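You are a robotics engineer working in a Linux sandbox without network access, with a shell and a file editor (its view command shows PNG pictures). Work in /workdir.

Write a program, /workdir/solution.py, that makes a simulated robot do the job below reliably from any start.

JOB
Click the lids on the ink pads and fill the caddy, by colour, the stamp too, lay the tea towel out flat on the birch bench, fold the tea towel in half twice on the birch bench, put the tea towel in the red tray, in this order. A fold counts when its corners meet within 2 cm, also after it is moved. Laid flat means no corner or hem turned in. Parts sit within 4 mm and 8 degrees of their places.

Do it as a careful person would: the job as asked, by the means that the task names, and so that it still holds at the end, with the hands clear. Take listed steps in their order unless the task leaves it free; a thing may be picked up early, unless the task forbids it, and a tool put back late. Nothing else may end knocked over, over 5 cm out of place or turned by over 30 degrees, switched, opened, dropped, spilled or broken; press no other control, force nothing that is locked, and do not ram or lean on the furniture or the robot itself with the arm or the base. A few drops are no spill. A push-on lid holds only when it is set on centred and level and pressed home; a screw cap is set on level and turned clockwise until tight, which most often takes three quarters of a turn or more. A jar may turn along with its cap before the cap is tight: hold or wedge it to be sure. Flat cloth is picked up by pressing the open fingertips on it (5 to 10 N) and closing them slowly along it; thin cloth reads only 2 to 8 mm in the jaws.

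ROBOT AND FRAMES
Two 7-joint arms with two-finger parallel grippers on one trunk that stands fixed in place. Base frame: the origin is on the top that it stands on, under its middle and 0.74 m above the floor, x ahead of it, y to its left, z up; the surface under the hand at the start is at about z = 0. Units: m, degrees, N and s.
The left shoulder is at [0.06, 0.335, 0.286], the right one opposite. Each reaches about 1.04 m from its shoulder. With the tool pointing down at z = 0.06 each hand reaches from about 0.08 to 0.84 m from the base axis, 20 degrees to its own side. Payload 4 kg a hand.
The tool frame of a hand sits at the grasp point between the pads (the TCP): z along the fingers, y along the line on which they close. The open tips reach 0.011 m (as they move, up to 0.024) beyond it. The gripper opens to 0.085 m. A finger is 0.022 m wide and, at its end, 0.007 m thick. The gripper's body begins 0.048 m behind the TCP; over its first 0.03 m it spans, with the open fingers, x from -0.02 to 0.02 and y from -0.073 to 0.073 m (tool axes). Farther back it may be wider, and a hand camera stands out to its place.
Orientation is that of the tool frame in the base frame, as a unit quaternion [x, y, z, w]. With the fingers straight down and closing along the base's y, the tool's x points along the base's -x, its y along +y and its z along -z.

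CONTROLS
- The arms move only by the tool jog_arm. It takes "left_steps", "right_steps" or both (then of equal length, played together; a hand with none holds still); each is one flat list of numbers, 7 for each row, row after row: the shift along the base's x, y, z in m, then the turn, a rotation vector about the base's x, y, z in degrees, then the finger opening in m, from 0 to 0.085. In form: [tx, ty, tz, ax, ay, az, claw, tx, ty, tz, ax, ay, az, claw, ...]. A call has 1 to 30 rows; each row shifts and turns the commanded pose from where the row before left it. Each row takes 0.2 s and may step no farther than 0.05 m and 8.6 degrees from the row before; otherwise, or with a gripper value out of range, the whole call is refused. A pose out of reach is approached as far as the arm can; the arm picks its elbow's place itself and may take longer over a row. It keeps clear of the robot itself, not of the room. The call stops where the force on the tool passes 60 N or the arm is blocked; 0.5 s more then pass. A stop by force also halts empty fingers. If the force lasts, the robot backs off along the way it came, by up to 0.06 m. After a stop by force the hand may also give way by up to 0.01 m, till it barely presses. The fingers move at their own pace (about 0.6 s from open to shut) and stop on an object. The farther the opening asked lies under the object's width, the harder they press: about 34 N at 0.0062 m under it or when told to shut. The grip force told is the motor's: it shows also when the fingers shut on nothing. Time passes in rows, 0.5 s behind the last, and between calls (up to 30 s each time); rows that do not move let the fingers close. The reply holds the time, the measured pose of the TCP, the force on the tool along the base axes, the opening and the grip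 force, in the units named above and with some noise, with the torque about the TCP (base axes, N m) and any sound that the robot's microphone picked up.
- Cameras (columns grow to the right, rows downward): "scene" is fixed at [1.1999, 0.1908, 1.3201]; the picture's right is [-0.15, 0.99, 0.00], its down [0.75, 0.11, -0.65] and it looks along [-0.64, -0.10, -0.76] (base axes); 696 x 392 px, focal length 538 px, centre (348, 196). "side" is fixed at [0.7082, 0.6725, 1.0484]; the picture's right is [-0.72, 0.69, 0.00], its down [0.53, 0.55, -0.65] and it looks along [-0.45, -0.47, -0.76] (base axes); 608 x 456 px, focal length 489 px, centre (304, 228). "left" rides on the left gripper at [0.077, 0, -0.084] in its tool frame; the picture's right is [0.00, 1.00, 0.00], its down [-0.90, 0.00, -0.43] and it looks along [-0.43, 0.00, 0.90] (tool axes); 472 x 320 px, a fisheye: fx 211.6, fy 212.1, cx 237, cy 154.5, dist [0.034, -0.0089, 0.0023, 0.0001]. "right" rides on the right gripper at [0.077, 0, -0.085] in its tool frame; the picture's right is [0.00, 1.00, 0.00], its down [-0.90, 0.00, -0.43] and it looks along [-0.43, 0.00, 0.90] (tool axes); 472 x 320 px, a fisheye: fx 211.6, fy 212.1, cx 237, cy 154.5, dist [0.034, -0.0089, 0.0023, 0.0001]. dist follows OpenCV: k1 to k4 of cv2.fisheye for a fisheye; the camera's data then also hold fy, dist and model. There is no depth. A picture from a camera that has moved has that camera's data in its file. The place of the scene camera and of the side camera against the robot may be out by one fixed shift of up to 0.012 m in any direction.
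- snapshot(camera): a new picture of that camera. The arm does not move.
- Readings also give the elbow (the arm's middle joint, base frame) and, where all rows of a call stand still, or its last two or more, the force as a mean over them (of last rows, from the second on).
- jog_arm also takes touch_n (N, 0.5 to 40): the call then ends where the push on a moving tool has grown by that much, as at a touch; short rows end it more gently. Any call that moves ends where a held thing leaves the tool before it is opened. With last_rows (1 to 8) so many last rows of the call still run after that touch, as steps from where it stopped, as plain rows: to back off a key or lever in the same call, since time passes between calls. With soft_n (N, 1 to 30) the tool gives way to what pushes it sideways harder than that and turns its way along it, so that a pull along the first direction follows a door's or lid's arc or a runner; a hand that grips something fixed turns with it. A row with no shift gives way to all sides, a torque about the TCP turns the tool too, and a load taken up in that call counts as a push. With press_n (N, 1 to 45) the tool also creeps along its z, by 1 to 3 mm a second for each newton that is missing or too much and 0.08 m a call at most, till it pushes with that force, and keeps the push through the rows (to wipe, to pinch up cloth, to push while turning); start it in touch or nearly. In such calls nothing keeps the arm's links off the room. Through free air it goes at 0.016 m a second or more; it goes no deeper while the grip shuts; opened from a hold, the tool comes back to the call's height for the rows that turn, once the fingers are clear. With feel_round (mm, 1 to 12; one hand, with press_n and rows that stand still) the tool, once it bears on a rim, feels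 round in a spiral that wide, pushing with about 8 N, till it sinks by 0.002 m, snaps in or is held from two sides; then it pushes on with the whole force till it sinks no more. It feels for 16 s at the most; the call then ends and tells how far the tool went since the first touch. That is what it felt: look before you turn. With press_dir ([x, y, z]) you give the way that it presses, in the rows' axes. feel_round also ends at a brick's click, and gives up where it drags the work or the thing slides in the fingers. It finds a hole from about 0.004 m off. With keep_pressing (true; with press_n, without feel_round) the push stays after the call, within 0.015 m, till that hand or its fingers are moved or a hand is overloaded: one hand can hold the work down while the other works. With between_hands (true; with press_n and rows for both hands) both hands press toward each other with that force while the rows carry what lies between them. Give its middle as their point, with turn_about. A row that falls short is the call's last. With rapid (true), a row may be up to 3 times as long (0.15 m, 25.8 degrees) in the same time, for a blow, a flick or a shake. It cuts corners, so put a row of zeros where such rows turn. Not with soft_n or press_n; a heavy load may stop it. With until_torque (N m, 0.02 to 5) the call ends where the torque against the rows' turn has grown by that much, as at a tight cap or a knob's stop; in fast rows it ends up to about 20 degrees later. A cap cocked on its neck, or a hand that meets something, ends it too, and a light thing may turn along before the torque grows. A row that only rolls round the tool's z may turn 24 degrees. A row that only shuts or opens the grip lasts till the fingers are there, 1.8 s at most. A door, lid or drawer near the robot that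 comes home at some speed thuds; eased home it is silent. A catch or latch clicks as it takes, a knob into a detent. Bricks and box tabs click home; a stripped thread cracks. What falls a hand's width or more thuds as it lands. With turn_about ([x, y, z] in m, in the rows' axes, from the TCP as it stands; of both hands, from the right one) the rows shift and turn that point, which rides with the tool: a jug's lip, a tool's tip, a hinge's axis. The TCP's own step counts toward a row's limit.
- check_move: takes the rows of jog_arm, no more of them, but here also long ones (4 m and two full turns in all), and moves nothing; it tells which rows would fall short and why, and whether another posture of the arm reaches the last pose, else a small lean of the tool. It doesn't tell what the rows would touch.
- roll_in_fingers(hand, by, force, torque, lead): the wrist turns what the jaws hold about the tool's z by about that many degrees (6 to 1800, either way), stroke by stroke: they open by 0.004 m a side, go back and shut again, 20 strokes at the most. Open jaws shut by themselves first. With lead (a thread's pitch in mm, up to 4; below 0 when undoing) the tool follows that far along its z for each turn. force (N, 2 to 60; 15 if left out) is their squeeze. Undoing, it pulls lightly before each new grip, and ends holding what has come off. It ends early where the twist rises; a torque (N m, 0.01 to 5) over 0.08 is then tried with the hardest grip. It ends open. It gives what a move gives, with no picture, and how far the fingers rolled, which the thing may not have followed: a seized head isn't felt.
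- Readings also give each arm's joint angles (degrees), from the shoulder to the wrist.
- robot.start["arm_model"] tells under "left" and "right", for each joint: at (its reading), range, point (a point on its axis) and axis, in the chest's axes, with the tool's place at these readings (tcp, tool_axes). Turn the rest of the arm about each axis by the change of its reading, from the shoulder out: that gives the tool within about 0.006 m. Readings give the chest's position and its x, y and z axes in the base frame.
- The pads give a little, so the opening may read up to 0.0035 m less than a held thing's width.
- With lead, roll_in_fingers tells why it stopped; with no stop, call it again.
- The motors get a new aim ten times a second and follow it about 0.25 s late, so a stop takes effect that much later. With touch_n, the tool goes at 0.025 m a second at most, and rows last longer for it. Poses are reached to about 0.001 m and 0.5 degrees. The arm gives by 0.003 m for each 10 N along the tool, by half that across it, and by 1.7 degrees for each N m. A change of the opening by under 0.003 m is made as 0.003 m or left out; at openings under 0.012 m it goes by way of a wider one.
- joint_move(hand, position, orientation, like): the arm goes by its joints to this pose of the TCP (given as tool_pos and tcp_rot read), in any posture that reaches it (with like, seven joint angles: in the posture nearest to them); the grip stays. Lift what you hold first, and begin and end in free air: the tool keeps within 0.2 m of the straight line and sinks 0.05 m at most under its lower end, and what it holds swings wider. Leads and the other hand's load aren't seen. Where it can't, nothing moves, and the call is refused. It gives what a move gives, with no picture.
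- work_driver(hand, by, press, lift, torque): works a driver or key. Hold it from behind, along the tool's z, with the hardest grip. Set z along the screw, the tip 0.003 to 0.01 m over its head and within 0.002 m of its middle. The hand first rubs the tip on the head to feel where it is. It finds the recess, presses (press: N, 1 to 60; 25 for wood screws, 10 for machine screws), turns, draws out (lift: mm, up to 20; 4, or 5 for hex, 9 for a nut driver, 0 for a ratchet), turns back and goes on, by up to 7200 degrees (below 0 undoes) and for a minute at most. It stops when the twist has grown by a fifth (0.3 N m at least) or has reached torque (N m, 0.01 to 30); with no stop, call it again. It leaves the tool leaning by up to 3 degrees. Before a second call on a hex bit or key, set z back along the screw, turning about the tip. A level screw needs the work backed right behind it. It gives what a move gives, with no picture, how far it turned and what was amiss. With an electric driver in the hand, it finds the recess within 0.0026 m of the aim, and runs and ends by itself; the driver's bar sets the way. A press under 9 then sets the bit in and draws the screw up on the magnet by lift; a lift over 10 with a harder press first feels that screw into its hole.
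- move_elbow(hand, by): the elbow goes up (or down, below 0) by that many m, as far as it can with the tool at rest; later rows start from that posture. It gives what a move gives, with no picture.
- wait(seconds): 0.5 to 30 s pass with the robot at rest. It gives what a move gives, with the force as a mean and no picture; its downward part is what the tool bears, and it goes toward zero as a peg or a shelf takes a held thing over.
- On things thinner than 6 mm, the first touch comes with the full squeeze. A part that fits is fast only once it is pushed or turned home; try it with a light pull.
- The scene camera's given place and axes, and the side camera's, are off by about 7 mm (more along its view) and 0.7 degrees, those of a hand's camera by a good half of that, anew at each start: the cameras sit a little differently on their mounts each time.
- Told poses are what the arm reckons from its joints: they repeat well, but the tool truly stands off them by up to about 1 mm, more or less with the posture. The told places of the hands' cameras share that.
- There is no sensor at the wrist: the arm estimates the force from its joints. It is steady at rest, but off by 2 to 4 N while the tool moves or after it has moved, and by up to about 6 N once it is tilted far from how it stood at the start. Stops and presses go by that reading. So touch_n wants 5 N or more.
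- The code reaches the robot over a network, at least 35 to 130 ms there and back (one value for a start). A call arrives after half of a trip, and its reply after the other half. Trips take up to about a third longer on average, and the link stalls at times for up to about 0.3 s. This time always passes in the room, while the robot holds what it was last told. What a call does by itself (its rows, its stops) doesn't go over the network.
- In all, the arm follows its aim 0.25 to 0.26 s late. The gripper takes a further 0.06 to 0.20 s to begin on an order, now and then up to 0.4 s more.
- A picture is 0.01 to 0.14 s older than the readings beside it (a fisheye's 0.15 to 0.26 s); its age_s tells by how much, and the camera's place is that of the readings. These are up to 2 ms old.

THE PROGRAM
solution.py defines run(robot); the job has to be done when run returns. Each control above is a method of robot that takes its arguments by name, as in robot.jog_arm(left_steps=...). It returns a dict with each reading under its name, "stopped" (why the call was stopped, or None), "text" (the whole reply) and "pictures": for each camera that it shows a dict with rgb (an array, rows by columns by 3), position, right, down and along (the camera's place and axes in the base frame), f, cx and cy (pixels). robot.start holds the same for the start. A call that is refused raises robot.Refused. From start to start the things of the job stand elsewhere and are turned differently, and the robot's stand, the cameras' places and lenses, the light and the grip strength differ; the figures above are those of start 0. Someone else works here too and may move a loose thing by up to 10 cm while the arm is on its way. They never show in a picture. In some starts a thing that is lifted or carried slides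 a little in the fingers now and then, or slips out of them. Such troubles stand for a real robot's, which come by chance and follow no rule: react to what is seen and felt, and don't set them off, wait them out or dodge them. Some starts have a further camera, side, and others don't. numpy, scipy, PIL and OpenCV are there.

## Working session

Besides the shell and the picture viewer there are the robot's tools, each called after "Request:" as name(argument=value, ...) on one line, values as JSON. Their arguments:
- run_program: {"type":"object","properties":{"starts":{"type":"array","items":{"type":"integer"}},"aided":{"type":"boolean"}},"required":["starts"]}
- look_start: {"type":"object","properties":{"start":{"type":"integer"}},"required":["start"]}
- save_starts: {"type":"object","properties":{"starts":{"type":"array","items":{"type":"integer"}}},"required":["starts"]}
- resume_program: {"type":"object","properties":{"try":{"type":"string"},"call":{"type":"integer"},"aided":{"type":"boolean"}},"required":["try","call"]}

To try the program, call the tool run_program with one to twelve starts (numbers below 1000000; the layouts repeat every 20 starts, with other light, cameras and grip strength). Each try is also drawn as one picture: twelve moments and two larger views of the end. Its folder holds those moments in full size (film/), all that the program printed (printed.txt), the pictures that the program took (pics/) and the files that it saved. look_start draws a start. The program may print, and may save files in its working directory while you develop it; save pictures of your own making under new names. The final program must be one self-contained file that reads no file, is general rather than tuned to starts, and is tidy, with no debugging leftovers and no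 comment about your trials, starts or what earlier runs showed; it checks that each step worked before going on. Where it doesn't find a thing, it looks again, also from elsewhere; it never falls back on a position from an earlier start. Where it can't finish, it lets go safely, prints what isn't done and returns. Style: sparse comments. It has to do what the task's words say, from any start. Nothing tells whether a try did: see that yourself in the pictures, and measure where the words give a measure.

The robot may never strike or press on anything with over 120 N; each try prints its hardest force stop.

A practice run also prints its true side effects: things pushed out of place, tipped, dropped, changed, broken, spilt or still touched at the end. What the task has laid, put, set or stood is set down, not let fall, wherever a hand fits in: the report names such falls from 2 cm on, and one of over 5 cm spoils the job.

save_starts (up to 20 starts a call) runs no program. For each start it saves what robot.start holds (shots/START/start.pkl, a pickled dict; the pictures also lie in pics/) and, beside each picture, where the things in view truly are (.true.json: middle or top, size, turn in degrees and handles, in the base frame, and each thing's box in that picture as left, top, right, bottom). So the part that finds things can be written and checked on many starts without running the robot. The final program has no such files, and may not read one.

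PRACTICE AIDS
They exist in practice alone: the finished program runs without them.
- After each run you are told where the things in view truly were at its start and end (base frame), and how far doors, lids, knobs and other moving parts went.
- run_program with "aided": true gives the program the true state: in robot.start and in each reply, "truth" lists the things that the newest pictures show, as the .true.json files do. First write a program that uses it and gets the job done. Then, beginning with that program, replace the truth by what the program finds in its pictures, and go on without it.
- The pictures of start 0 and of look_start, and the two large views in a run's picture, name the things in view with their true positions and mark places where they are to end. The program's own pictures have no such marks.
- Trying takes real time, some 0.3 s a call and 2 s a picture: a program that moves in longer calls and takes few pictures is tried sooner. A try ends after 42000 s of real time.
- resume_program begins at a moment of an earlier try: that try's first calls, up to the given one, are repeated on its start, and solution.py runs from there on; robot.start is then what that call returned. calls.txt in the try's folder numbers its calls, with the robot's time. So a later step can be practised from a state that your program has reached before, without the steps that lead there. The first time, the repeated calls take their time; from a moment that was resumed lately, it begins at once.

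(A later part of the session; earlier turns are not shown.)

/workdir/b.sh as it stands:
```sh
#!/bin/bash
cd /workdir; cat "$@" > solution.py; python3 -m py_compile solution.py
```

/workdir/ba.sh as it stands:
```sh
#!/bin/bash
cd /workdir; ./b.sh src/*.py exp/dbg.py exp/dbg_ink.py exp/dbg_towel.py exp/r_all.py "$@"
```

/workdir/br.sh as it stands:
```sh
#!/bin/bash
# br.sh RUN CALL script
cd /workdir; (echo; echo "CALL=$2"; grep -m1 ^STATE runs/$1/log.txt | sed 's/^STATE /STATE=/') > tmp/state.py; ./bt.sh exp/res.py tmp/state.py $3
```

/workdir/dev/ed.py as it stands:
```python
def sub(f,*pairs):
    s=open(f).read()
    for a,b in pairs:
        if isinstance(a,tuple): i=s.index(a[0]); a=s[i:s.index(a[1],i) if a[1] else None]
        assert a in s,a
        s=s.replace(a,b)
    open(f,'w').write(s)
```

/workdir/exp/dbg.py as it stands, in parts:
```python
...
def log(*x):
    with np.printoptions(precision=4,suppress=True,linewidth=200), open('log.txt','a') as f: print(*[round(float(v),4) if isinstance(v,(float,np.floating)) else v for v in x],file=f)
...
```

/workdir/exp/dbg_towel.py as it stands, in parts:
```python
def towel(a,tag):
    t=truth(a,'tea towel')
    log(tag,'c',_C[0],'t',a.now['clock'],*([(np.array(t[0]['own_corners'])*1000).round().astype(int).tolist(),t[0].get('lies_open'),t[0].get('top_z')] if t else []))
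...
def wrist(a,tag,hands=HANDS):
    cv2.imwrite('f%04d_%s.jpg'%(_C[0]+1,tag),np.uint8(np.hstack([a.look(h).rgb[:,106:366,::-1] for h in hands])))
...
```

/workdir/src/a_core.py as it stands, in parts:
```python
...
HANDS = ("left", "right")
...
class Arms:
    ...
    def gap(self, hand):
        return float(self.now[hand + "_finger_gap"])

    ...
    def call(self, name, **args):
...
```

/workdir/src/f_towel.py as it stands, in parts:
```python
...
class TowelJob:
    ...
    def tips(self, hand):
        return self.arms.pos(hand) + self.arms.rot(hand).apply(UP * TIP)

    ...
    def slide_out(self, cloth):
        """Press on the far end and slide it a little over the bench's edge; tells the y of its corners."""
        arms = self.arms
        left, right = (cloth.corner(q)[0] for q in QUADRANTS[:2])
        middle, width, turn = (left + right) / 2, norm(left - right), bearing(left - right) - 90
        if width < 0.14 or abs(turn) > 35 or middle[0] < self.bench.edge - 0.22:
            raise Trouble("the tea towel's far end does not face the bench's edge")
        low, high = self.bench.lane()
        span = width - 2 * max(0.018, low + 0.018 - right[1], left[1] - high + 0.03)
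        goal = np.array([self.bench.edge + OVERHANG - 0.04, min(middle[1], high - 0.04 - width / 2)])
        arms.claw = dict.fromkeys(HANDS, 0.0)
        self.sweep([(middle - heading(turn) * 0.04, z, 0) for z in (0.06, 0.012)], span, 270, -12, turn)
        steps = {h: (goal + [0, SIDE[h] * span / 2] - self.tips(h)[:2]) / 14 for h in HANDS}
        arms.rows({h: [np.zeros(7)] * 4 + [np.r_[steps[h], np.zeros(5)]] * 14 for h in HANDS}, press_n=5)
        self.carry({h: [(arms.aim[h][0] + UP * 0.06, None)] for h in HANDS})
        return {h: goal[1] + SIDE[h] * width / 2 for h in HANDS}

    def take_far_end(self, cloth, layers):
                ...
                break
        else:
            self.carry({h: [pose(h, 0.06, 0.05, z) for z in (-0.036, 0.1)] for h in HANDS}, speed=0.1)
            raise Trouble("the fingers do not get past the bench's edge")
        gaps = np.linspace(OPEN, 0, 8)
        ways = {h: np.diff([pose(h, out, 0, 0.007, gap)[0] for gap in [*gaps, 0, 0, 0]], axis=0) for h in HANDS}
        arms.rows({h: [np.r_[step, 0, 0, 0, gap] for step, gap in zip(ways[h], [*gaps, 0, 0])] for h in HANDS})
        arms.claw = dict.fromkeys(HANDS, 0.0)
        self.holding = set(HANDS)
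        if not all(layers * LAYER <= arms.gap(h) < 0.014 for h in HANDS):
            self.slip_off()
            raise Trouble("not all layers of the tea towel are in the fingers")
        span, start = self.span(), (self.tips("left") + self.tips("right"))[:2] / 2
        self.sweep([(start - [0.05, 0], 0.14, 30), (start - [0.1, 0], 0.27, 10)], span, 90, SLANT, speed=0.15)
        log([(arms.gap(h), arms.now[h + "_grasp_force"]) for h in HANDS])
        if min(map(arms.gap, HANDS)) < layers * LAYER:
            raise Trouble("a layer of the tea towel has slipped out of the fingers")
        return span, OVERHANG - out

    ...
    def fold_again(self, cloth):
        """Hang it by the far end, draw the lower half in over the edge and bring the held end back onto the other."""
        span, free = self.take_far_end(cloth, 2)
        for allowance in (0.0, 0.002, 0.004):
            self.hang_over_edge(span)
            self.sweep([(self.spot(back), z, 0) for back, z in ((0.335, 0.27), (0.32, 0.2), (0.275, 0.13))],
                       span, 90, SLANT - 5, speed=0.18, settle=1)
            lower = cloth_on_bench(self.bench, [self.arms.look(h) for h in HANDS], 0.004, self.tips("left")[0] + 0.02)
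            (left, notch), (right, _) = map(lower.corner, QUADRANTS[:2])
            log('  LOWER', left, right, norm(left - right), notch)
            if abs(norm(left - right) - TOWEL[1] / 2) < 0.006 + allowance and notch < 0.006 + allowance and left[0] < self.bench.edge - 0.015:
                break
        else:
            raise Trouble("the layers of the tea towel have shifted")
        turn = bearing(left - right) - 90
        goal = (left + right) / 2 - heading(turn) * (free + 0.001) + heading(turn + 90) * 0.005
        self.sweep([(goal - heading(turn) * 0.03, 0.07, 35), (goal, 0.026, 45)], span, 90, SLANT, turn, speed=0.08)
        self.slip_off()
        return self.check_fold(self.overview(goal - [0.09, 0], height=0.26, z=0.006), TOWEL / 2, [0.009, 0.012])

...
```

```bash
cd /workdir && cat exp/r_g2.py; echo ------; cat exp/r_all.py; echo ------; cat exp/dbg_towel.py; echo -----; cat exp/dbg.py; echo ----; cat dev/s.py; cat bt.sh
```

```text
def tw(a,tag):
    a.call('snapshot',camera='scene'); towel(a,tag)
def run(robot):
    a,b,t=restore(robot,STATE); b.edge=0.5633
    so=t.slide_out
    def slide(c):
        rows=a.rows
        def r2(r,**o):
            if 'press_n' in o: log('tips',[t.tips(h) for h in HANDS])
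            q=rows(r,**o)
            if 'press_n' in o: log('tips',[t.tips(h) for h in HANDS],[a.force(h) for h in HANDS])
            return q
        a.rows=r2; r=so(c); a.rows=rows; tw(a,'slid'); wrist(a,'slid'); return r
    t.slide_out=slide
    def gf(tag): log('  grip',tag,[(a.gap(h),a.now[h+'_grasp_force'],t.tips(h).round(3).tolist()) for h in HANDS])
    try:
        c=t.fold_again(t.close_look(-0.025))
        t.find_tray()
        sides=t.slide_out(c); log(sides); t.slide_out=lambda c:sides
        off=t.slip_off
        class Done(Exception): pass
        def probe(*x,**k):
            gf('shut'); a.wait(0.5); gf('waited'); wrist(a,'grip'); tw(a,'held'); a.wait(1); gf('waited'); off(); tw(a,'off'); raise Done
        t.slip_off=t.sweep=probe
        for i in range(3):
            try: t.take_far_end(c,4)
            except Done: pass
    except Trouble as e: log('TROUBLE',e); scene(a,'trouble'); t.put_down()
------

_wrap(InkJob,'find_wells',lambda s,r:s.bench.caddy and state(s.arms,s.bench))
_wrap(InkJob,'run',lambda s,r:log('INKDONE',_C[0],s.arms.now['clock'],'snaps',s.arms.snaps,'rt %.0f'%(_tm.time()-_T0)))
_wrap(TowelJob,'spread',lambda s,r:log('SPREAD',r is not None,_C[0],s.arms.now['clock']))
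_wrap(Cloth,'shape',lambda s,r:r and log('  shape',np.round(r[0]*1000),round(r[1]*1000,1),round(s.area/TOWEL.prod(),3)))
_pd=TowelJob.put_down
def _put_down(s):
    scene(s.arms,'trouble')
    if _tm.time()-_T0>LIMIT: raise Trouble('debug time limit')
    _pd(s)
TowelJob.put_down=_put_down
LIMIT=3600
------

def towel(a,tag):
    t=truth(a,'tea towel')
    log(tag,'c',_C[0],'t',a.now['clock'],*([(np.array(t[0]['own_corners'])*1000).round().astype(int).tolist(),t[0].get('lies_open'),t[0].get('top_z')] if t else []))
_cloth_in=cloth_in; _PL=[]
def cloth_in(plan,*x):
    _PL.append(plan); return _cloth_in(plan,*x)
def _drawn(s,bench,views):
    P=_PL[-len(views):]; del _PL[:]
    k=np.argmin([np.linalg.norm(p.xy-v.pos[:2],axis=-1)+~p.clear for p,v in zip(P,views)],0)
    im=np.ascontiguousarray(np.choose(k[...,None],[p.rgb for p in P]).astype(np.uint8)[...,::-1])
    if getattr(s,'mask',None) is not None: cv2.drawContours(im,cv2.findContours(np.uint8(s.mask),0,1)[0],-1,(255,0,255))
    for t in truth(bench.arms,'tea towel'):
        for i,c in enumerate(t['own_corners']):
            u=tuple(int(q) for q in ((np.array(c[:2])-P[0].origin)/P[0].step)[::-1]); cv2.circle(im,u,3,(0,0,0)); cv2.putText(im,str(i),(u[0]+5,u[1]),0,0.5,(0,0,0))
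    cv2.imwrite('f%04d_plan.jpg'%_C[0],im); towel(bench.arms,' see')
_cob=cloth_on_bench; _cit=cloth_in_tray
def cloth_on_bench(b,v,*x):
    s=None
    try: s=_cob(b,v,*x); return s
    finally: _drawn(s,b,v)
def cloth_in_tray(b,v):
    s=_cit(b,v); _PL.append(Plan(v,b.tray.centre,0.2,0.01,0.0015)); _drawn(s,b,[v]); return s
_wrap(TowelJob,'corner_height',lambda s,r,c:log('  RISE',r))
def scene(a,tag):
    v=a.call('snapshot',camera='scene')['pictures']['scene']; cv2.imwrite('f%04d_%s.jpg'%(_C[0],tag),v['rgb'][-360:,80:613,::-1]); towel(a,' '+tag)
_wrap(TowelJob,'pinch',lambda s,r,g,*x:log(' pinch c',_C[0],[(h[0],np.round(p*1000).tolist(),round(yaw_and_tilt(q)[0]),round(o*1000),s.arms.gap(h)) for h,(p,q,o) in g.items()]))
_wrap(TowelJob,'stretch',lambda s,r,m:(log(' stretch',r,[s.arms.gap(h) for h in HANDS],s.arms.force('left')),))
def wrist(a,tag,hands=HANDS):
    cv2.imwrite('f%04d_%s.jpg'%(_C[0]+1,tag),np.uint8(np.hstack([a.look(h).rgb[:,106:366,::-1] for h in hands])))
def report(c):
    try: log('SHAPE area %.3f'%(c.area/TOWEL.prod()),np.round(c.box.half*2000),[(np.round(p*1000).tolist(),round(m*1000)) for p,m in map(c.corner,QUADRANTS)])
    except Trouble as e: log('SHAPE',e)
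    return c
_rel=TowelJob.release
def _release(s,hands,*x):
    if len(hands)==2: log('   tips',[np.round(s.tips(h)*1000).tolist() for h in HANDS])
    _rel(s,hands,*x)
TowelJob.release=_release
def begin(robot):
    a=Arms(robot); b=Bench(a); i=InkJob(a,b); i.calibrate(); i.find_wells(); state(a,b); return a,b,TowelJob(a,b)
def state(a,b):
    log('STATE',repr(dict(mount={h:m.tolist() for h,m in a.mount.items()},wood={h:m.tolist() for h,m in b.wood.items()},edge=float(b.edge),**{k:getattr(b,k).corners().tolist() for k in('board','caddy','tray')})))
_cf=TowelJob.check_fold
def _check_fold(s,c,size,al):
    report(c)
    try: log('  SIDES',np.round((c.shape()[0]-np.repeat(size,2))*1000,1),round(c.shape()[1]*1000,1),round(c.area/size.prod(),3))
    except Trouble: pass
    return _cf(s,c,size,al)
TowelJob.check_fold=_check_fold
_wrap(TowelJob,'find_edge',lambda s,r:log('EDGE',s.bench.edge,'tray',s.bench.tray.centre,s.bench.tray.half))
-----

import pickle as _pk, time as _tm
_T0=_tm.time()
def log(*x):
    with np.printoptions(precision=4,suppress=True,linewidth=200), open('log.txt','a') as f: print(*[round(float(v),4) if isinstance(v,(float,np.floating)) else v for v in x],file=f)
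def brief(a,h,tag=''):
    log(tag,h,'t',a.now['clock'],'rt %.0f'%(_tm.time()-_T0),a.now[h+'_tool_pos'],'F',a.now[h+'_ft_force'],'gap',a.gap(h),a.now[h+'_grasp_force'],'j',a.now[h+'_joint angles'])
def truth(a,name):
    return [t for t in a.now.get('truth',[]) if t['name']==name]
_N=[0]; _C=[0]
def film(a,tag,cams=('scene',)):
    for c in cams:
        v=a.call('snapshot',camera=c)['pictures'][c]; _N[0]+=1
        cv2.imwrite('f%03d_%s.jpg'%(_N[0],tag),v['rgb'][...,::-1])
    t=truth(a,'tea towel')
    if t: log('  TOWEL',tag,'call',_C[0],(np.array(t[0]['own_corners'])*1000).round().astype(int).tolist(),t[0].get('lies_open'),t[0].get('top_z'),{k:v for k,v in t[0].items() if k not in('name','centre','corners','top_z','own_corners','lies_open')})
    return np.array(t[0]['own_corners']) if t else None
_call=Arms.call
def _logged(self,name,**args):
    e0=name=='move_elbow' and (self.now[args['hand']+'_elbow'],self.now['clock']); r=_call(self,name,**args); _C[0]+=1
    if e0: log(' elbow',_C[0],args['hand'][0],round(args['by'],3),np.round(e0[0],2),np.round(r[args['hand']+'_elbow'],2),round(r['clock']-e0[1],1))
    if name!='snapshot':
        extra=[l[:170] for l in r['text'].split('\n') if not l.startswith(('left_','right_','chest','clock','taken','left joints allow','right joints allow')) and 'by as much as was asked' not in l]
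        if extra: log('   !!',_C[0],r['clock'],name,extra)
    elif args['camera'] in HANDS:
        _pk.dump(dict(self.now,hand=args['camera'],mount=self.mount[args['camera']]),open('v%04d.pkl'%_C[0],'wb'))
    return r
Arms.call=_logged
_track=Arms._track
def _tr(self,hand,rows,lost):
    p=self.aim[hand][0]+np.sum(np.array(rows)[:,:3],0); _track(self,hand,rows,lost); m=self.pos(hand)-p
    if not lost and norm(m)>0.004: log('   miss',_C[0],hand,np.round(m*1000).tolist(),self.force(hand))
Arms._track=_tr
----
# s.py RUN [starts...]: short story
import sys,glob,re,numpy as np,itertools
for d in sorted(glob.glob(f'runs/{sys.argv[1]}_start*')):
    if len(sys.argv)>2 and d.split('start')[1] not in sys.argv[2:]: continue
    out=[];tr=None;last=None
    for l in open(d+'/log.txt'):
        l=l.rstrip().replace('np.float64','')
        m=re.match(r' see c (\d+) t \S+(?: (\[\[.*\]\]) (\S+))?',l)
        if m: c=int(m[1]); tr=m[2] and (np.array(eval(m[2])),m[3])
        elif l.startswith(' stretch'): out.append('st'+l.split()[1][1:5])
        elif l.startswith('PRINT'): out.append(re.sub('PRINT (Starting on the tea towel again|Trying again)',lambda m:'*'*(1+len(m[0])//25),l).replace('the tea towel','T')[:80])
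        elif l.startswith('INKDONE'): out.append('INK c%s rt%s'%(l.split()[1],l.split()[-1]))
        elif l.startswith('  shape') and c!=last:
            last=c; a=float(l.split()[-1]); s=re.sub(r'\. ?\]',']',l[8:].replace('. ',' '))
            if tr:
                P=tr[0]; D=np.linalg.norm(P[:,None]-P,axis=-1)
                s+=' (T %s z%d)'%(tr[1],P[:,2].max()) if a>0.6 else ' (T %d)'%(np.sort(D,1)[:,1].max() if a>0.35 else D.max())
            out.append(f'c{c}'+s)
        elif l.startswith('  LOWER'): out.append('LOW %.0f %.0f'%tuple(1000*float(x) for x in l.split()[-2:]))
        elif l.startswith('  RISE') and 'None' not in l: out.append('RISE %.0f'%(1000*float(l.split()[-1]))+(' (T %d)'%tr[0][np.argmax(tr[0][:,:2].sum(1)),2] if tr else ''))
        elif l.startswith('[('): out.append('g'+'/'.join('%.1f'%(g*1000)+'w'*(F<20) for g,F in eval(l)))
        elif l.startswith('TRAY'): out.append('c%d TRAY '%c+' '.join(x[:5] for x in re.findall(r'-?\d+\.\d*',l))+(' (T %d)'%np.linalg.norm(tr[0][:,None]-tr[0],axis=-1).max() if tr else ''))
        elif l.startswith('   !!'):
            n=l.split()[1]; items=[x for x in eval(l[l.index('['):]) if not re.match('heard|stops so far|the right tool went',x) and not ('left the tool' in x and 'row 1 ' in x)]
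            if items: out.append('!'+n+' '+items[0].replace(' hand out of reach, approached as far as the arm can',' OOR')[:70])
    print('==',d[5:],'|'.join(out))
#!/bin/bash
cd /workdir; ./b.sh src/[a-f]_*.py exp/dbg.py exp/dbg_ink.py exp/dbg_towel.py "$@"
```

```bash
cd /workdir && cat src/e_cloth.py; cat dev/corners.py; cat dev/ed.py
```

```text
# ---------------------------------------------------------------- seeing the towel

TOWEL = np.array([0.433, 0.334])


def across(v):
    return np.array([-v[1], v[0]])


def cloth_in(plan, wood, bare):
    """Light tints the wood gradually, while the cloth begins with a sharp step to a cooler colour."""
    a, b = np.moveaxis(chroma(plan.rgb) - wood, -1, 0)
    warmth = cv2.medianBlur(np.float32(b + a / 2), 3)
    stars = opened((np.abs(a + 0.04) > 0.26) & bare, 2)
    plain = bare & ~grown(stars, 4)
    high, low = cv2.dilate(np.where(plain, warmth, -1), disc(5)), cv2.erode(np.where(plain, warmth, 1), disc(5))
    step, share = plain & (high - low > 0.11), (warmth - low) / np.maximum(high - low, 0.01)
    cool = opened(step & (share < 0.45) & (low < -0.08) | plain & (warmth < -0.19), 1) | stars
    warm = step & (share > 0.65) & (warmth > -0.13) | ~grown(cool, 30)
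    relief = np.uint8(np.where(bare, np.clip(100 + 300 * warmth, 0, 170), 255))
    labels = cv2.watershed(np.dstack([relief] * 3), np.int32(np.select([~bare, cool, warm], [3, 1, 2])))
    return (labels == 1) | (labels < 0) & (share < 0.5) & bare


def cloth_on_bench(bench, views, z=0.003, from_x=0.0):
    """Each spot is taken from the nearest view that shows it."""
    masks, ranges = [], []
    for view in views:
        plan = Plan(view, (bench.edge - 0.26, 0.0), (0.27, 0.4), z, 0.0015)
        on_top = plan.xy[..., 0] < bench.edge - 0.007
        bare = np.uint8(plan.clear & on_top & (plan.xy[..., 0] > from_x))
        for corners, top in bench.obstacles():
            hull = np.r_[corners, view.pos[:2] + (corners - view.pos[:2]) * (view.pos[2] - z) / (view.pos[2] - top)]
            cv2.fillConvexPoly(bare, cv2.convexHull(np.int32((hull - plan.origin)[:, ::-1] / plan.step)), 0)
        masks.append(cloth_in(plan, bench.wood[view.hand], bare > 0))
        ranges.append(np.linalg.norm(plan.xy - view.pos[:2], axis=-1) + (bare == 0))
    mask = opened(closed(np.choose(np.argmin(ranges, axis=0), masks), 2), 1)
    return Cloth(plan, mask, (np.min(ranges, axis=0) >= 1) & on_top)


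def cloth_in_tray(bench, view):
    plan = Plan(view, bench.tray.centre, 0.2, 0.01, 0.0015)
    red = paints(plan.rgb, bench.wood[view.hand])["tray"]
    return Cloth(plan, closed(opened(~red & plan.clear & (bench.tray.depth(plan.xy) > 0.0), 2), 12), ~plan.clear)


class Cloth:
    """The towel's outline."""

    def __init__(self, plan, mask, hidden):
        self.line = plan.largest(mask, 0.002)
        if self.line is None:
            raise Trouble("the tea towel is not in sight")
        cells = np.int32(np.round((self.line - plan.origin) / plan.step))
        self.mask = cv2.fillPoly(np.zeros(mask.shape, np.uint8), [cells[:, ::-1]], 1) > 0
        self.hem = self.line[~grown(hidden, 2)[tuple(cells.T)]]
        self.points, self.cell = plan.xy[self.mask], plan.step ** 2
        self.area = len(self.points) * self.cell
        self.box = Box(self.line)

    def near(self, xy, radius):
        return self.points[np.linalg.norm(self.points - xy, axis=1) < radius]

    def tip(self, outward, around=None):
        """The point farthest that way."""
        line = self.line
        if around is not None:
            distance = np.linalg.norm(line - around, axis=1)
            line = line[distance < distance.min() + 0.04]
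        reach = line @ outward
        tip = line[reach > reach.max() - 0.003].mean(0)
        return tip + outward * (reach.max() - tip @ outward)

    def shows(self, xy):
        """Is this a true end of the cloth, rather than the end of the view?"""
        return bool(np.any(np.linalg.norm(self.hem - xy, axis=1) < 0.004))

    def corner(self, quadrant):
        """Where the hems beside that corner would meet, and how much cloth is missing there."""
        axes = self.box.axes * np.array(quadrant)[:, None]
        outward = unit(axes.sum(0))
        lines = []
        for k in (0, 1):
            for points in (self.hem, self.line)[:2 - k]:
                own = (points - self.tip(outward)) @ axes.T
                side = own[(own[:, k] > -0.11) & (own[:, k] < -0.02) & (own[:, 1 - k] > np.maximum(own[:, k], -0.04))]
                if len(side) > 18:
                    break
            else:
                raise Trouble("a corner of the tea towel is hidden")
            dx, dy, x, y = cv2.fitLine(np.float32(side * 1000), cv2.DIST_HUBER, 1.5, 0.01, 0.01).ravel()
            lines.append((-dy, dx, (dx * y - dy * x) / 1000))
        lines = np.array(lines)
        meeting = np.linalg.lstsq(lines[:, :2], lines[:, 2], rcond=None)[0] @ axes
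        missing = float(meeting @ outward)
        return self.tip(outward) + meeting * (missing > 0), missing

    def shape(self):
        """The lengths of the left, right, far and near sides, and what is missing at the worst corner."""
        corners, missing = zip(*map(self.corner, QUADRANTS))
        return np.array([norm(corners[i] - corners[k]) for i, k in ((0, 3), (1, 2), (0, 1), (3, 2))]), max(missing)

    def inside(self, edge, toward, depth):
        """The point so far in from the outline, on the line from edge to toward."""
        inward = unit(toward - edge)
        nearest = self.line[np.argmin(np.linalg.norm(self.line - edge, axis=1))]
        return edge + inward * ((nearest - edge) @ inward + depth)

    def straddle(self, tip, depth, inward=None):
        """A pinch across a tip with both fingers on the bench: its spot, the way into the cloth, its opening."""
        near = self.near(tip, 0.06) - tip
        inward = unit(near.mean(0)) if inward is None else inward
        along, aside = near @ inward, near @ across(inward)
        band = aside[along < along.min() + depth + 0.011]
        spot = tip + inward * (along.min() + depth) + across(inward) * (band.min() + band.max()) / 2
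        return spot, inward, float(np.clip(np.ptp(band) + 0.012, 0.045, OPEN))
# corners.py RUN...: true corner offsets after fold 1, fold 2 and in the tray
import sys,glob,re,pickle,numpy as np
def rel(P,o): return ' '.join('(%d,%d,z%d)'%(*(P[k,:2]-P[:,:2].mean(0)).round(),P[k,2]) for k in o)+' max %d'%np.linalg.norm(P[:,None]-P,axis=-1).max()
for r in sys.argv[1:]:
  for d in sorted(glob.glob(f'runs/{r}_start*' if len(r)==3 else f'runs/{r}')):
    last=None;o=range(4);P=None
    for l in open(d+'/log.txt'):
        m=re.match(r' see c (\d+) t \S+(?: (\[\[.*\]\]) (\S+))?',l)
        if m: c=int(m[1]); P=m[2] and np.array(eval(m[2]))
        elif l.startswith('  SIDES') and P is not None:
            s=re.sub(r' +',' ',l[8:].strip())
            if np.ptp(P[:,0])>200:
                far=sorted(np.argsort(P[:,0])[2:],key=lambda k:P[k,2]); near=sorted(np.argsort(P[:,0])[:2],key=lambda k:P[k,2])
                o=[near[0],near[1],far[1],far[0]]
                print(d[5:],c,'F1 near top-low',(P[near[1]]-P[near[0]]).tolist(),'far',(P[far[1]]-P[far[0]]).tolist(),s)
            else: print('    ',c,'F2',rel(P,o),s)
        elif l.startswith('TRAY') and P is not None: print('    ',c,'TR',rel(P,o),l[5:].strip())
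def sub(f,*pairs):
    s=open(f).read()
    for a,b in pairs:
        if isinstance(a,tuple): i=s.index(a[0]); a=s[i:s.index(a[1],i) if a[1] else None]
        assert a in s,a
        s=s.replace(a,b)
    open(f,'w').write(s)
```

```bash
cd /workdir && python3 - <<'E'
import sys; sys.path.insert(0,'dev')
from ed import sub
sub('src/f_towel.py',("TOWEL / 2, [0.009, 0.012])","TOWEL / 2, [0.014, 0.012])"))
E
./br.sh 053_start20 347 "exp/r_all.py exp/r_g2.py"; nproc; free -g
```

```text
2
               total        used        free      shared  buff/cache   available
Mem:               3           0           3           0           0           3
Swap:              0           0           0
```

Request:
resume_program(try="053_start20", call=347, aided=true)

```text
start 20: the program ran to its end; ended at 744 s after 77 calls; force stops 0; side effects: none; picture: runs/059_start20/film.png
truly, at the start (base frame, m): round ink pad middle [0.352, -0.387, 0.02], turned 90.0 degrees; round ink pad middle [0.413, -0.222, 0.02], turned -4.0 degrees; round ink pad middle [0.511, -0.285, 0.02], turned -10.0 degrees; round ink pad middle [0.349, -0.221, 0.02], turned -154.0 degrees; star stamp middle [0.41, -0.331, 0.031], turned 76.0 degrees; ink pad lid middle [0.472, -0.229, 0.014], turned 96.0 degrees; ink pad lid middle [0.418, -0.428, 0.014], turned -73.0 degrees; ink pad lid middle [0.352, -0.315, 0.014], turned -90.0 degrees; ink pad lid middle [0.523, -0.5, 0.008], turned -140.0 degrees; tea towel middle [0.275, 0.039, 0.023], its own corners [[0.381, 0.094, 0.001], [0.293, 0.033, 0.001], [0.182, 0.112, 0.001], [0.245, 0.072, 0.019]], 17% lying open; birch bench top [0.165, 0.03, 0.0], turned 90.0 degrees; towel tray top [0.301, 0.362, 0.004], turned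 81.0 degrees; ink board middle [0.36, -0.315, 0.003], turned 90.0 degrees; ink caddy middle [0.258, -0.315, 0.013], turned 90.0 degrees; red tray middle [0.301, 0.362, 0.018], turned 81.0 degrees
truly, at the end (base frame, m): round ink pad middle [0.285, -0.349, 0.026], turned 100.0 degrees; round ink pad middle [0.286, -0.283, 0.026], turned 25.0 degrees; round ink pad middle [0.231, -0.381, 0.026], turned 60.0 degrees; round ink pad middle [0.231, -0.249, 0.026], turned -165.0 degrees; star stamp middle [0.231, -0.315, 0.037], turned 76.0 degrees; ink pad lid middle [0.285, -0.349, 0.04], turned 106.0 degrees; ink pad lid middle [0.286, -0.283, 0.04], turned 11.0 degrees; ink pad lid middle [0.231, -0.381, 0.04], turned -30.0 degrees; ink pad lid middle [0.231, -0.249, 0.04], turned -148.0 degrees; tea towel middle [0.493, 0.007, 0.002], its own corners [[0.577, 0.077, -0.027], [0.582, 0.072, -0.028], [0.591, 0.076, -0.026], [0.601, 0.078, -0.017]], 26% lying open; birch bench top [0.165, 0.03, 0.0], turned 90.0 degrees; towel tray top [0.301, 0.362, 0.004], turned 81.0 degrees; ink board middle [0.36, -0.315, 0.003], turned 90.0 degrees; red tray middle [0.301, 0.362, 0.018], turned 81.0 degrees; ink caddy middle [0.258, -0.315, 0.013], turned 90.0 degrees
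```

```bash
cd /workdir && cut -c1-220 runs/059_start20/log.txt | grep -v STATE; ls runs/059_start20/*.jpg
```

```text
 see c 353 t 616.2 [[101, 52, 5], [103, 51, 1], [541, 44, 3], [536, 49, 16]] 0.53 0.016
 elbow 355 r 0.02 [ 0.3  -0.16  0.58] [ 0.31 -0.18  0.59] 1.2
tips [array([0.4991, 0.0306, 0.0118]), array([ 0.4995, -0.0937,  0.012 ])]
tips [array([0.5515, 0.0284, 0.0049]), array([ 0.5504, -0.0903,  0.0035])] [array([-3.8, -1.5,  4.1]), array([-2.6, -0.6,  4.7])]
slid c 358 t 629.0 [[151, 51, 6], [152, 51, 1], [585, 44, -9], [587, 48, 12]] 0.51 0.013
[(0.0024, 39.4), (0.0024, 40.0)]
 see c 370 t 659.5 [[460, 83, 1], [463, 78, 3], [280, 66, 142], [280, 78, 144]] 0.3 0.146
  LOWER [0.4623 0.083 ] [ 0.471  -0.0789] 0.1621 0.0043
 see c 376 t 669.5 [[460, 83, 1], [463, 79, 2], [463, 80, 11], [461, 83, 22]] 0.26 0.026
SHAPE area 0.260 [230. 172.] [([465.0, 83.0], 2), ([468.0, -81.0], 0), ([250.0, -91.0], 3), ([244.0, 81.0], 2)]
  shape [222. 218. 164. 172.] 2.6 0.26
  shape [222. 218. 164. 172.] 2.6 0.26
  SIDES [ 5.   1.7 -3.1  4.6] 2.6 1.038
  shape [222. 218. 164. 172.] 2.6 0.26
tips [array([0.4244, 0.0639, 0.0106]), array([ 0.4272, -0.0621,  0.013 ])]
tips [array([0.551 , 0.0623, 0.0066]), array([ 0.5511, -0.0611,  0.0054])] [array([-4.1,  0.4,  4.8]), array([-3.7,  0. ,  4.6])]
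slid c 383 t 687.4 [[579, 81, -10], [585, 76, -5], [588, 78, -2], [590, 81, 13]] 0.26 0.016
{'left': np.float64(0.08300954027437929), 'right': np.float64(-0.08091437736179233)}
   miss 390 left [-0.0, -1.0, 5.0] [-3.5  0.5  6.8]
   miss 390 right [0.0, 0.0, 4.0] [-2.4 -2.8  5.2]
  grip shut [(0.0041, 39.4, [0.575, 0.058, 0.013]), (0.0041, 40.4, [0.576, -0.057, 0.012])]
  grip waited [(0.0041, 40.0, [0.575, 0.058, 0.013]), (0.0041, 39.8, [0.576, -0.057, 0.012])]
held c 394 t 703.1 [[579, 76, 14], [583, 71, 18], [584, 73, 20], [588, 80, 24]] 0.25 0.024
  grip waited [(0.0041, 40.1, [0.575, 0.058, 0.013]), (0.0041, 39.7, [0.576, -0.057, 0.012])]
   miss 396 left [-1.0, -1.0, 7.0] [-2.1  1.5 -1.5]
   miss 397 left [0.0, 1.0, -7.0] [-2.5 -0.5 -1. ]
   miss 397 right [0.0, -1.0, -5.0] [ 0.2 -1.2 -2.9]
off c 398 t 708.6 [[580, 78, -12], [589, 74, -9], [593, 76, -4], [597, 80, 6]] 0.26 0.018
   miss 403 left [-1.0, -1.0, 4.0] [-3.8  1.2  4.4]
  grip shut [(0.0043, 39.7, [0.574, 0.058, 0.012]), (0.0108, 37.3, [0.575, -0.057, 0.007])]
  grip waited [(0.0043, 39.3, [0.574, 0.058, 0.012]), (0.0108, 38.8, [0.575, -0.057, 0.007])]
held c 407 t 720.7 [[582, 73, 16], [588, 71, 21], [591, 75, 25], [594, 79, 29]] 0.25 0.029
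  grip waited [(0.0043, 39.8, [0.574, 0.058, 0.012]), (0.0108, 37.7, [0.575, -0.057, 0.007])]
   miss 410 left [1.0, 0.0, -5.0] [-2.5 -0.7 -1.4]
off c 411 t 726.1 [[582, 77, -16], [589, 74, -16], [594, 77, -13], [601, 80, -6]] 0.26 0.018
   miss 416 left [-1.0, -0.0, 5.0] [-4.4  0.3  5.8]
  grip shut [(0.0043, 39.7, [0.575, 0.059, 0.012]), (0.0041, 39.8, [0.575, -0.057, 0.009])]
  grip waited [(0.0043, 39.6, [0.575, 0.059, 0.012]), (0.0041, 39.5, [0.575, -0.057, 0.009])]
held c 420 t 738.2 [[584, 73, 17], [592, 70, 24], [596, 74, 28], [599, 78, 32]] 0.25 0.032
  grip waited [(0.0043, 39.8, [0.575, 0.059, 0.012]), (0.0041, 39.8, [0.575, -0.057, 0.009])]
   miss 422 left [-1.0, -1.0, 8.0] [-3.  -0.1 -2.6]
   miss 423 left [1.0, 1.0, -7.0] [-1.1 -0.4 -2.1]
off c 424 t 743.8 [[577, 77, -27], [582, 72, -28], [591, 76, -26], [602, 78, -17]] 0.26 0.017
runs/059_start20/f0353_plan.jpg
runs/059_start20/f0359_slid.jpg
runs/059_start20/f0370_plan.jpg
runs/059_start20/f0376_plan.jpg
runs/059_start20/f0384_slid.jpg
runs/059_start20/f0392_grip.jpg
runs/059_start20/f0405_grip.jpg
runs/059_start20/f0418_grip.jpg
```

```bash
cd /workdir && for r in 056 057; do echo == $r; cut -c1-200 runs/${r}_start20/log.txt | grep -v STATE | head -24; done
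```

```text
== 056
 see c 353 t 616.2 [[101, 52, 5], [103, 51, 1], [541, 44, 3], [536, 49, 16]] 0.53 0.016
 elbow 355 r 0.02 [ 0.3  -0.16  0.58] [ 0.31 -0.18  0.59] 1.1
[(0.0024, 39.8), (0.0024, 39.7)]
 see c 367 t 655.5 [[469, 80, 1], [472, 73, 3], [280, 68, 140], [280, 79, 143]] 0.31 0.144
  LOWER [0.4715 0.077 ] [ 0.4796 -0.0833] 0.1605 0.0034
 see c 371 t 666.4 [[456, 79, 1], [459, 75, 3], [280, 67, 143], [280, 79, 145]] 0.3 0.145
  LOWER [0.4599 0.0807] [ 0.4661 -0.0812] 0.1621 0.0062
 see c 377 t 677.0 [[457, 79, 1], [460, 75, 2], [459, 78, 7], [457, 82, 22]] 0.27 0.023
SHAPE area 0.260 [228. 172.] [([462.0, 81.0], 2), ([461.0, -86.0], 2), ([243.0, -91.0], 2), ([242.0, 79.0], 0)]
  shape [220. 219. 168. 170.] 2.4 0.26
  shape [220. 219. 168. 170.] 2.4 0.26
  SIDES [3.4 2.3 1.  3.1] 2.4 1.042
  shape [220. 219. 168. 170.] 2.4 0.26
   miss 388 left [0.0, -1.0, 5.0] [-2.6  0.5  4.7]
   miss 390 left [1.0, 0.0, -6.0] [-2.5  0.7 -1.1]
   miss 390 right [0.0, -0.0, -5.0] [-1.  -3.8 -2. ]
TROUBLE not all layers of the tea towel are in the fingers
 trouble c 391 t 712.6 [[571, 78, 1], [576, 74, 2], [575, 78, 5], [576, 80, 21]] 0.27 0.021
   miss 392 right [1.0, -1.0, -5.0] [-0.2 -1.9  0.1]
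EDGE 0.5633 tray [0.3011 0.3638] [0.1398 0.1133]
 see c 400 t 725.6 [[571, 78, 1], [576, 74, 2], [575, 78, 5], [576, 80, 21]] 0.27 0.021
   miss 405 right [-2.0, -0.0, -4.0] [ 0.8 -0.5 -2.4]
 pinch c 405 [('r', [382.0, -72.0], -130, 80, 0.0043)]
   miss 406 right [-2.0, -1.0, -4.0] [ 0.5 -1.9 -1.6]
== 057
 see c 353 t 616.4 [[101, 52, 5], [103, 51, 1], [541, 44, 3], [536, 49, 16]] 0.53 0.016
 elbow 355 r 0.02 [ 0.3  -0.16  0.58] [ 0.31 -0.17  0.59] 1.0
tips [array([0.4994, 0.0313, 0.0118]), array([ 0.4987, -0.0932,  0.0119])]
tips [array([0.5505, 0.0267, 0.0051]), array([ 0.5513, -0.0902,  0.0035])] [array([-3.6, -0.6,  5.1]), array([-2.8, -0.5,  5.5])]
slid c 358 t 629.2 [[150, 44, 6], [151, 43, 1], [584, 45, -9], [586, 48, 12]] 0.51 0.014
[(0.0027, 6.7), (0.0024, 40.0)]
 elbow 369 r 0.066 [ 0.2  -0.11  0.61] [ 0.22 -0.28  0.67] 2.8
 see c 371 t 662.9 [[464, 79, 1], [466, 75, 3], [280, 66, 141], [280, 77, 143]] 0.3 0.145
  LOWER [0.4646 0.0765] [ 0.4764 -0.0822] 0.1591 0.0023
 elbow 373 r 0.027 [ 0.3  -0.21  0.61] [ 0.3  -0.29  0.63] 1.9
 elbow 375 r 0.02 [ 0.21 -0.21  0.66] [ 0.21 -0.24  0.67] 1.2
 see c 377 t 676.0 [[436, 78, 1], [438, 77, 3], [279, 67, 143], [279, 78, 145]] 0.3 0.148
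  LOWER [0.4367 0.0805] [ 0.4508 -0.0867] 0.1677 0.0034
 elbow 379 r 0.037 [ 0.43 -0.18  0.41] [ 0.44 -0.28  0.45] 1.7
 elbow 382 r 0.02 [ 0.43 -0.24  0.47] [ 0.43 -0.27  0.48] 1.0
 elbow 384 r 0.02 [ 0.11 -0.2   0.68] [ 0.12 -0.22  0.69] 1.2
 see c 386 t 689.7 [[436, 79, 1], [438, 78, 2], [438, 73, 12], [436, 77, 23]] 0.26 0.023
SHAPE area 0.258 [224. 177.] [([442.0, 80.0], 5), ([456.0, -79.0], -1), ([235.0, -103.0], 2), ([221.0, 67.0], 3)]
  shape [221. 223. 160. 171.] 5.5 0.258
  shape [221. 223. 160. 171.] 5.5 0.258
  SIDES [ 4.8  6.1 -7.   4.3] 5.5 1.034
  shape [221. 223. 160. 171.] 5.5 0.258
 elbow 388 r 0.02 [ 0.17 -0.26  0.69] [ 0.16 -0.29  0.69] 1.3
 elbow 393 r 0.02 [ 0.25 -0.13  0.6 ] [ 0.26 -0.15  0.61] 1.1
```

```bash
cd /workdir && python3 -c "
import cv2,numpy as np,glob
I=[cv2.imread(f) for f in ['runs/059_start20/f0384_slid.jpg','runs/059_start20/f0392_grip.jpg','runs/059_start20/f0405_grip.jpg','runs/059_start20/f0418_grip.jpg']]
cv2.imwrite('tmp/a.png',np.vstack([np.hstack(I[:2]),np.hstack(I[2:])]))"
```

```text
(no output)
```

View /workdir/tmp/a.png

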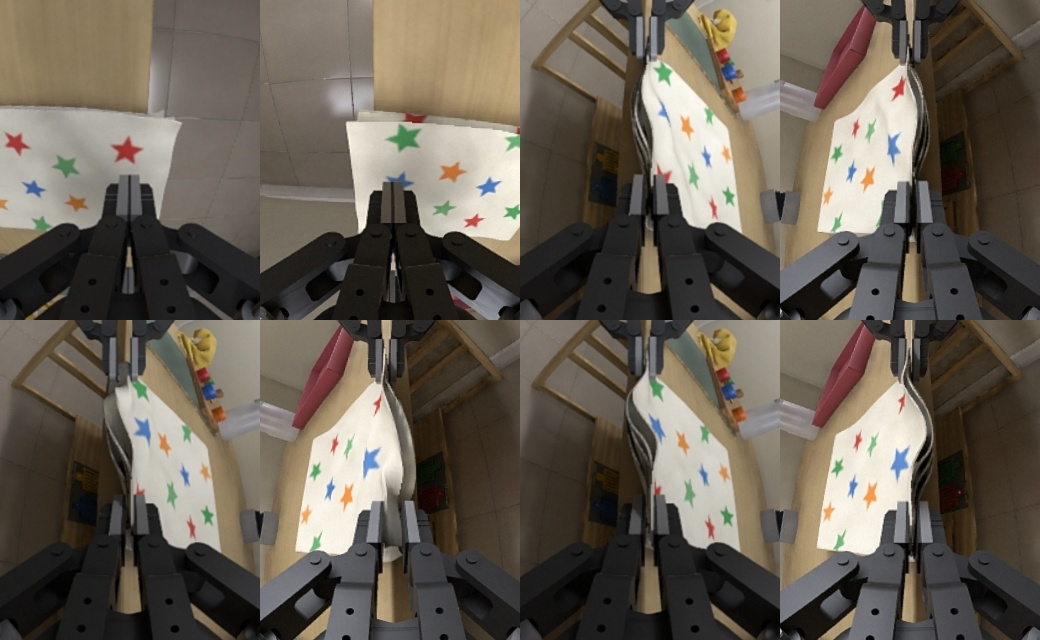

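```bash
cd /workdir && cut -c1-200 runs/057_start20/log.txt | grep -v STATE | sed -n 24,40p
```

```text
 elbow 393 r 0.02 [ 0.25 -0.13  0.6 ] [ 0.26 -0.15  0.61] 1.1
tips [array([0.4036, 0.0592, 0.011 ]), array([ 0.4167, -0.0653,  0.011 ])]
tips [array([0.551 , 0.0602, 0.0069]), array([ 0.5494, -0.0591,  0.0055])] [array([-4. ,  0.5,  5.5]), array([-4.1, -1.8,  5.7])]
 elbow 396 r 0.02 [ 0.3  -0.14  0.57] [ 0.31 -0.16  0.58] 1.0
slid c 397 t 718.5 [[580, 79, -9], [585, 77, -4], [588, 72, 5], [586, 78, 14]] 0.26 0.016
   miss 404 left [-1.0, -1.0, 4.0] [-2.   1.4  5.4]
   miss 406 left [0.0, 1.0, -7.0] [-2.8 -0.1 -1.9]
TROUBLE not all layers of the tea towel are in the fingers
 trouble c 407 t 736.7 [[581, 78, -11], [589, 76, -7], [592, 73, -3], [594, 77, 9]] 0.26 0.016
 trouble c 408 t 736.7 [[581, 78, -11], [589, 76, -7], [592, 73, -3], [594, 77, 9]] 0.26 0.016
   miss 410 right [-1.0, 0.0, -5.0] [ 1.4 -0.8 -1.3]
 see c 415 t 749.8 [[581, 78, -11], [589, 76, -7], [592, 73, -3], [594, 77, 9]] 0.26 0.016
 pinch c 420 [('r', [387.0, -62.0], -137, 82, 0.0043)]
heap c 421 t 761.1 [[579, 67, -1], [583, 65, 1], [584, 60, 8], [581, 62, 19]] 0.23 0.057
 see c 425 t 771.1 [[233, -20, 1], [250, -38, 1], [258, -46, 4], [264, -52, 8]] 0.1 0.187
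 see c 429 t 782.5 [[357, 31, 1], [369, 17, 1], [375, 7, 4], [376, 2, 11]] 0.21 0.068
   miss 434 left [-2.0, 1.0, -4.0] [-0.4 -0.2 -0.7]
```

```bash
cd /workdir; grep -h "^slid" runs/0[3-5]*/log.txt | cut -c1-150 | tail -30; sed -n 380,392p runs/056_start20/calls.txt | cut -c1-250
```

```text
slid c 358 t 629.2 [[150, 44, 6], [151, 43, 1], [584, 45, -9], [586, 48, 12]] 0.51 0.014
slid c 397 t 718.5 [[580, 79, -9], [585, 77, -4], [588, 72, 5], [586, 78, 14]] 0.26 0.016
slid c 358 t 629.0 [[151, 53, 6], [152, 52, 1], [586, 43, -10], [587, 48, 10]] 0.52 0.013
slid c 358 t 629.0 [[151, 51, 6], [152, 51, 1], [585, 44, -9], [587, 48, 12]] 0.51 0.013
slid c 383 t 687.4 [[579, 81, -10], [585, 76, -5], [588, 78, -2], [590, 81, 13]] 0.26 0.016
380 687.1 s jog_arm
381 689.5 s jog_arm
382 693.6 s jog_arm
383 694.7 s jog_arm
384 699.5 s jog_arm
385 701.8 s jog_arm
386 703.2 s jog_arm
387 705.5 s jog_arm
388 708.8 s jog_arm
389 710.6 s jog_arm
390 712.6 s jog_arm
391 712.6 s snapshot
392 716.4 s jog_arm
```

```bash
cd /workdir && python3 - <<'E'
import sys; sys.path.insert(0,'dev')
from ed import sub
sub('src/f_towel.py',
("[np.zeros(7)] * 4 + [np.r_[steps[h], np.zeros(5)]] * 14 for h in HANDS}, press_n=5)","[np.zeros(7)] * 9 + [np.r_[steps[h], np.zeros(5)]] * 14 for h in HANDS}, press_n=6)"),
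("""        self.holding = set(HANDS)
        if not all(""","""        self.holding = set(HANDS)
        log([(arms.gap(h), arms.now[h + "_grasp_force"]) for h in HANDS])
        if not all("""))
open('exp/dbg_towel.py','a').write('''
_so=TowelJob.slide_out
def _slide_out(s,c):
    r=_so(s,c); s.arms.call('snapshot',camera='scene'); towel(s.arms,'slid'); return r
TowelJob.slide_out=_slide_out
_sl=TowelJob.slip_off
def _slip_off(s):
    if s.tips('left')[0]>s.bench.edge: wrist(s.arms,'badgrip')
    _sl(s)
TowelJob.slip_off=_slip_off
''')
sub('exp/r_all.py',("LIMIT=3600","LIMIT=5400"))
E
./ba.sh
```

```text
(no output)
```

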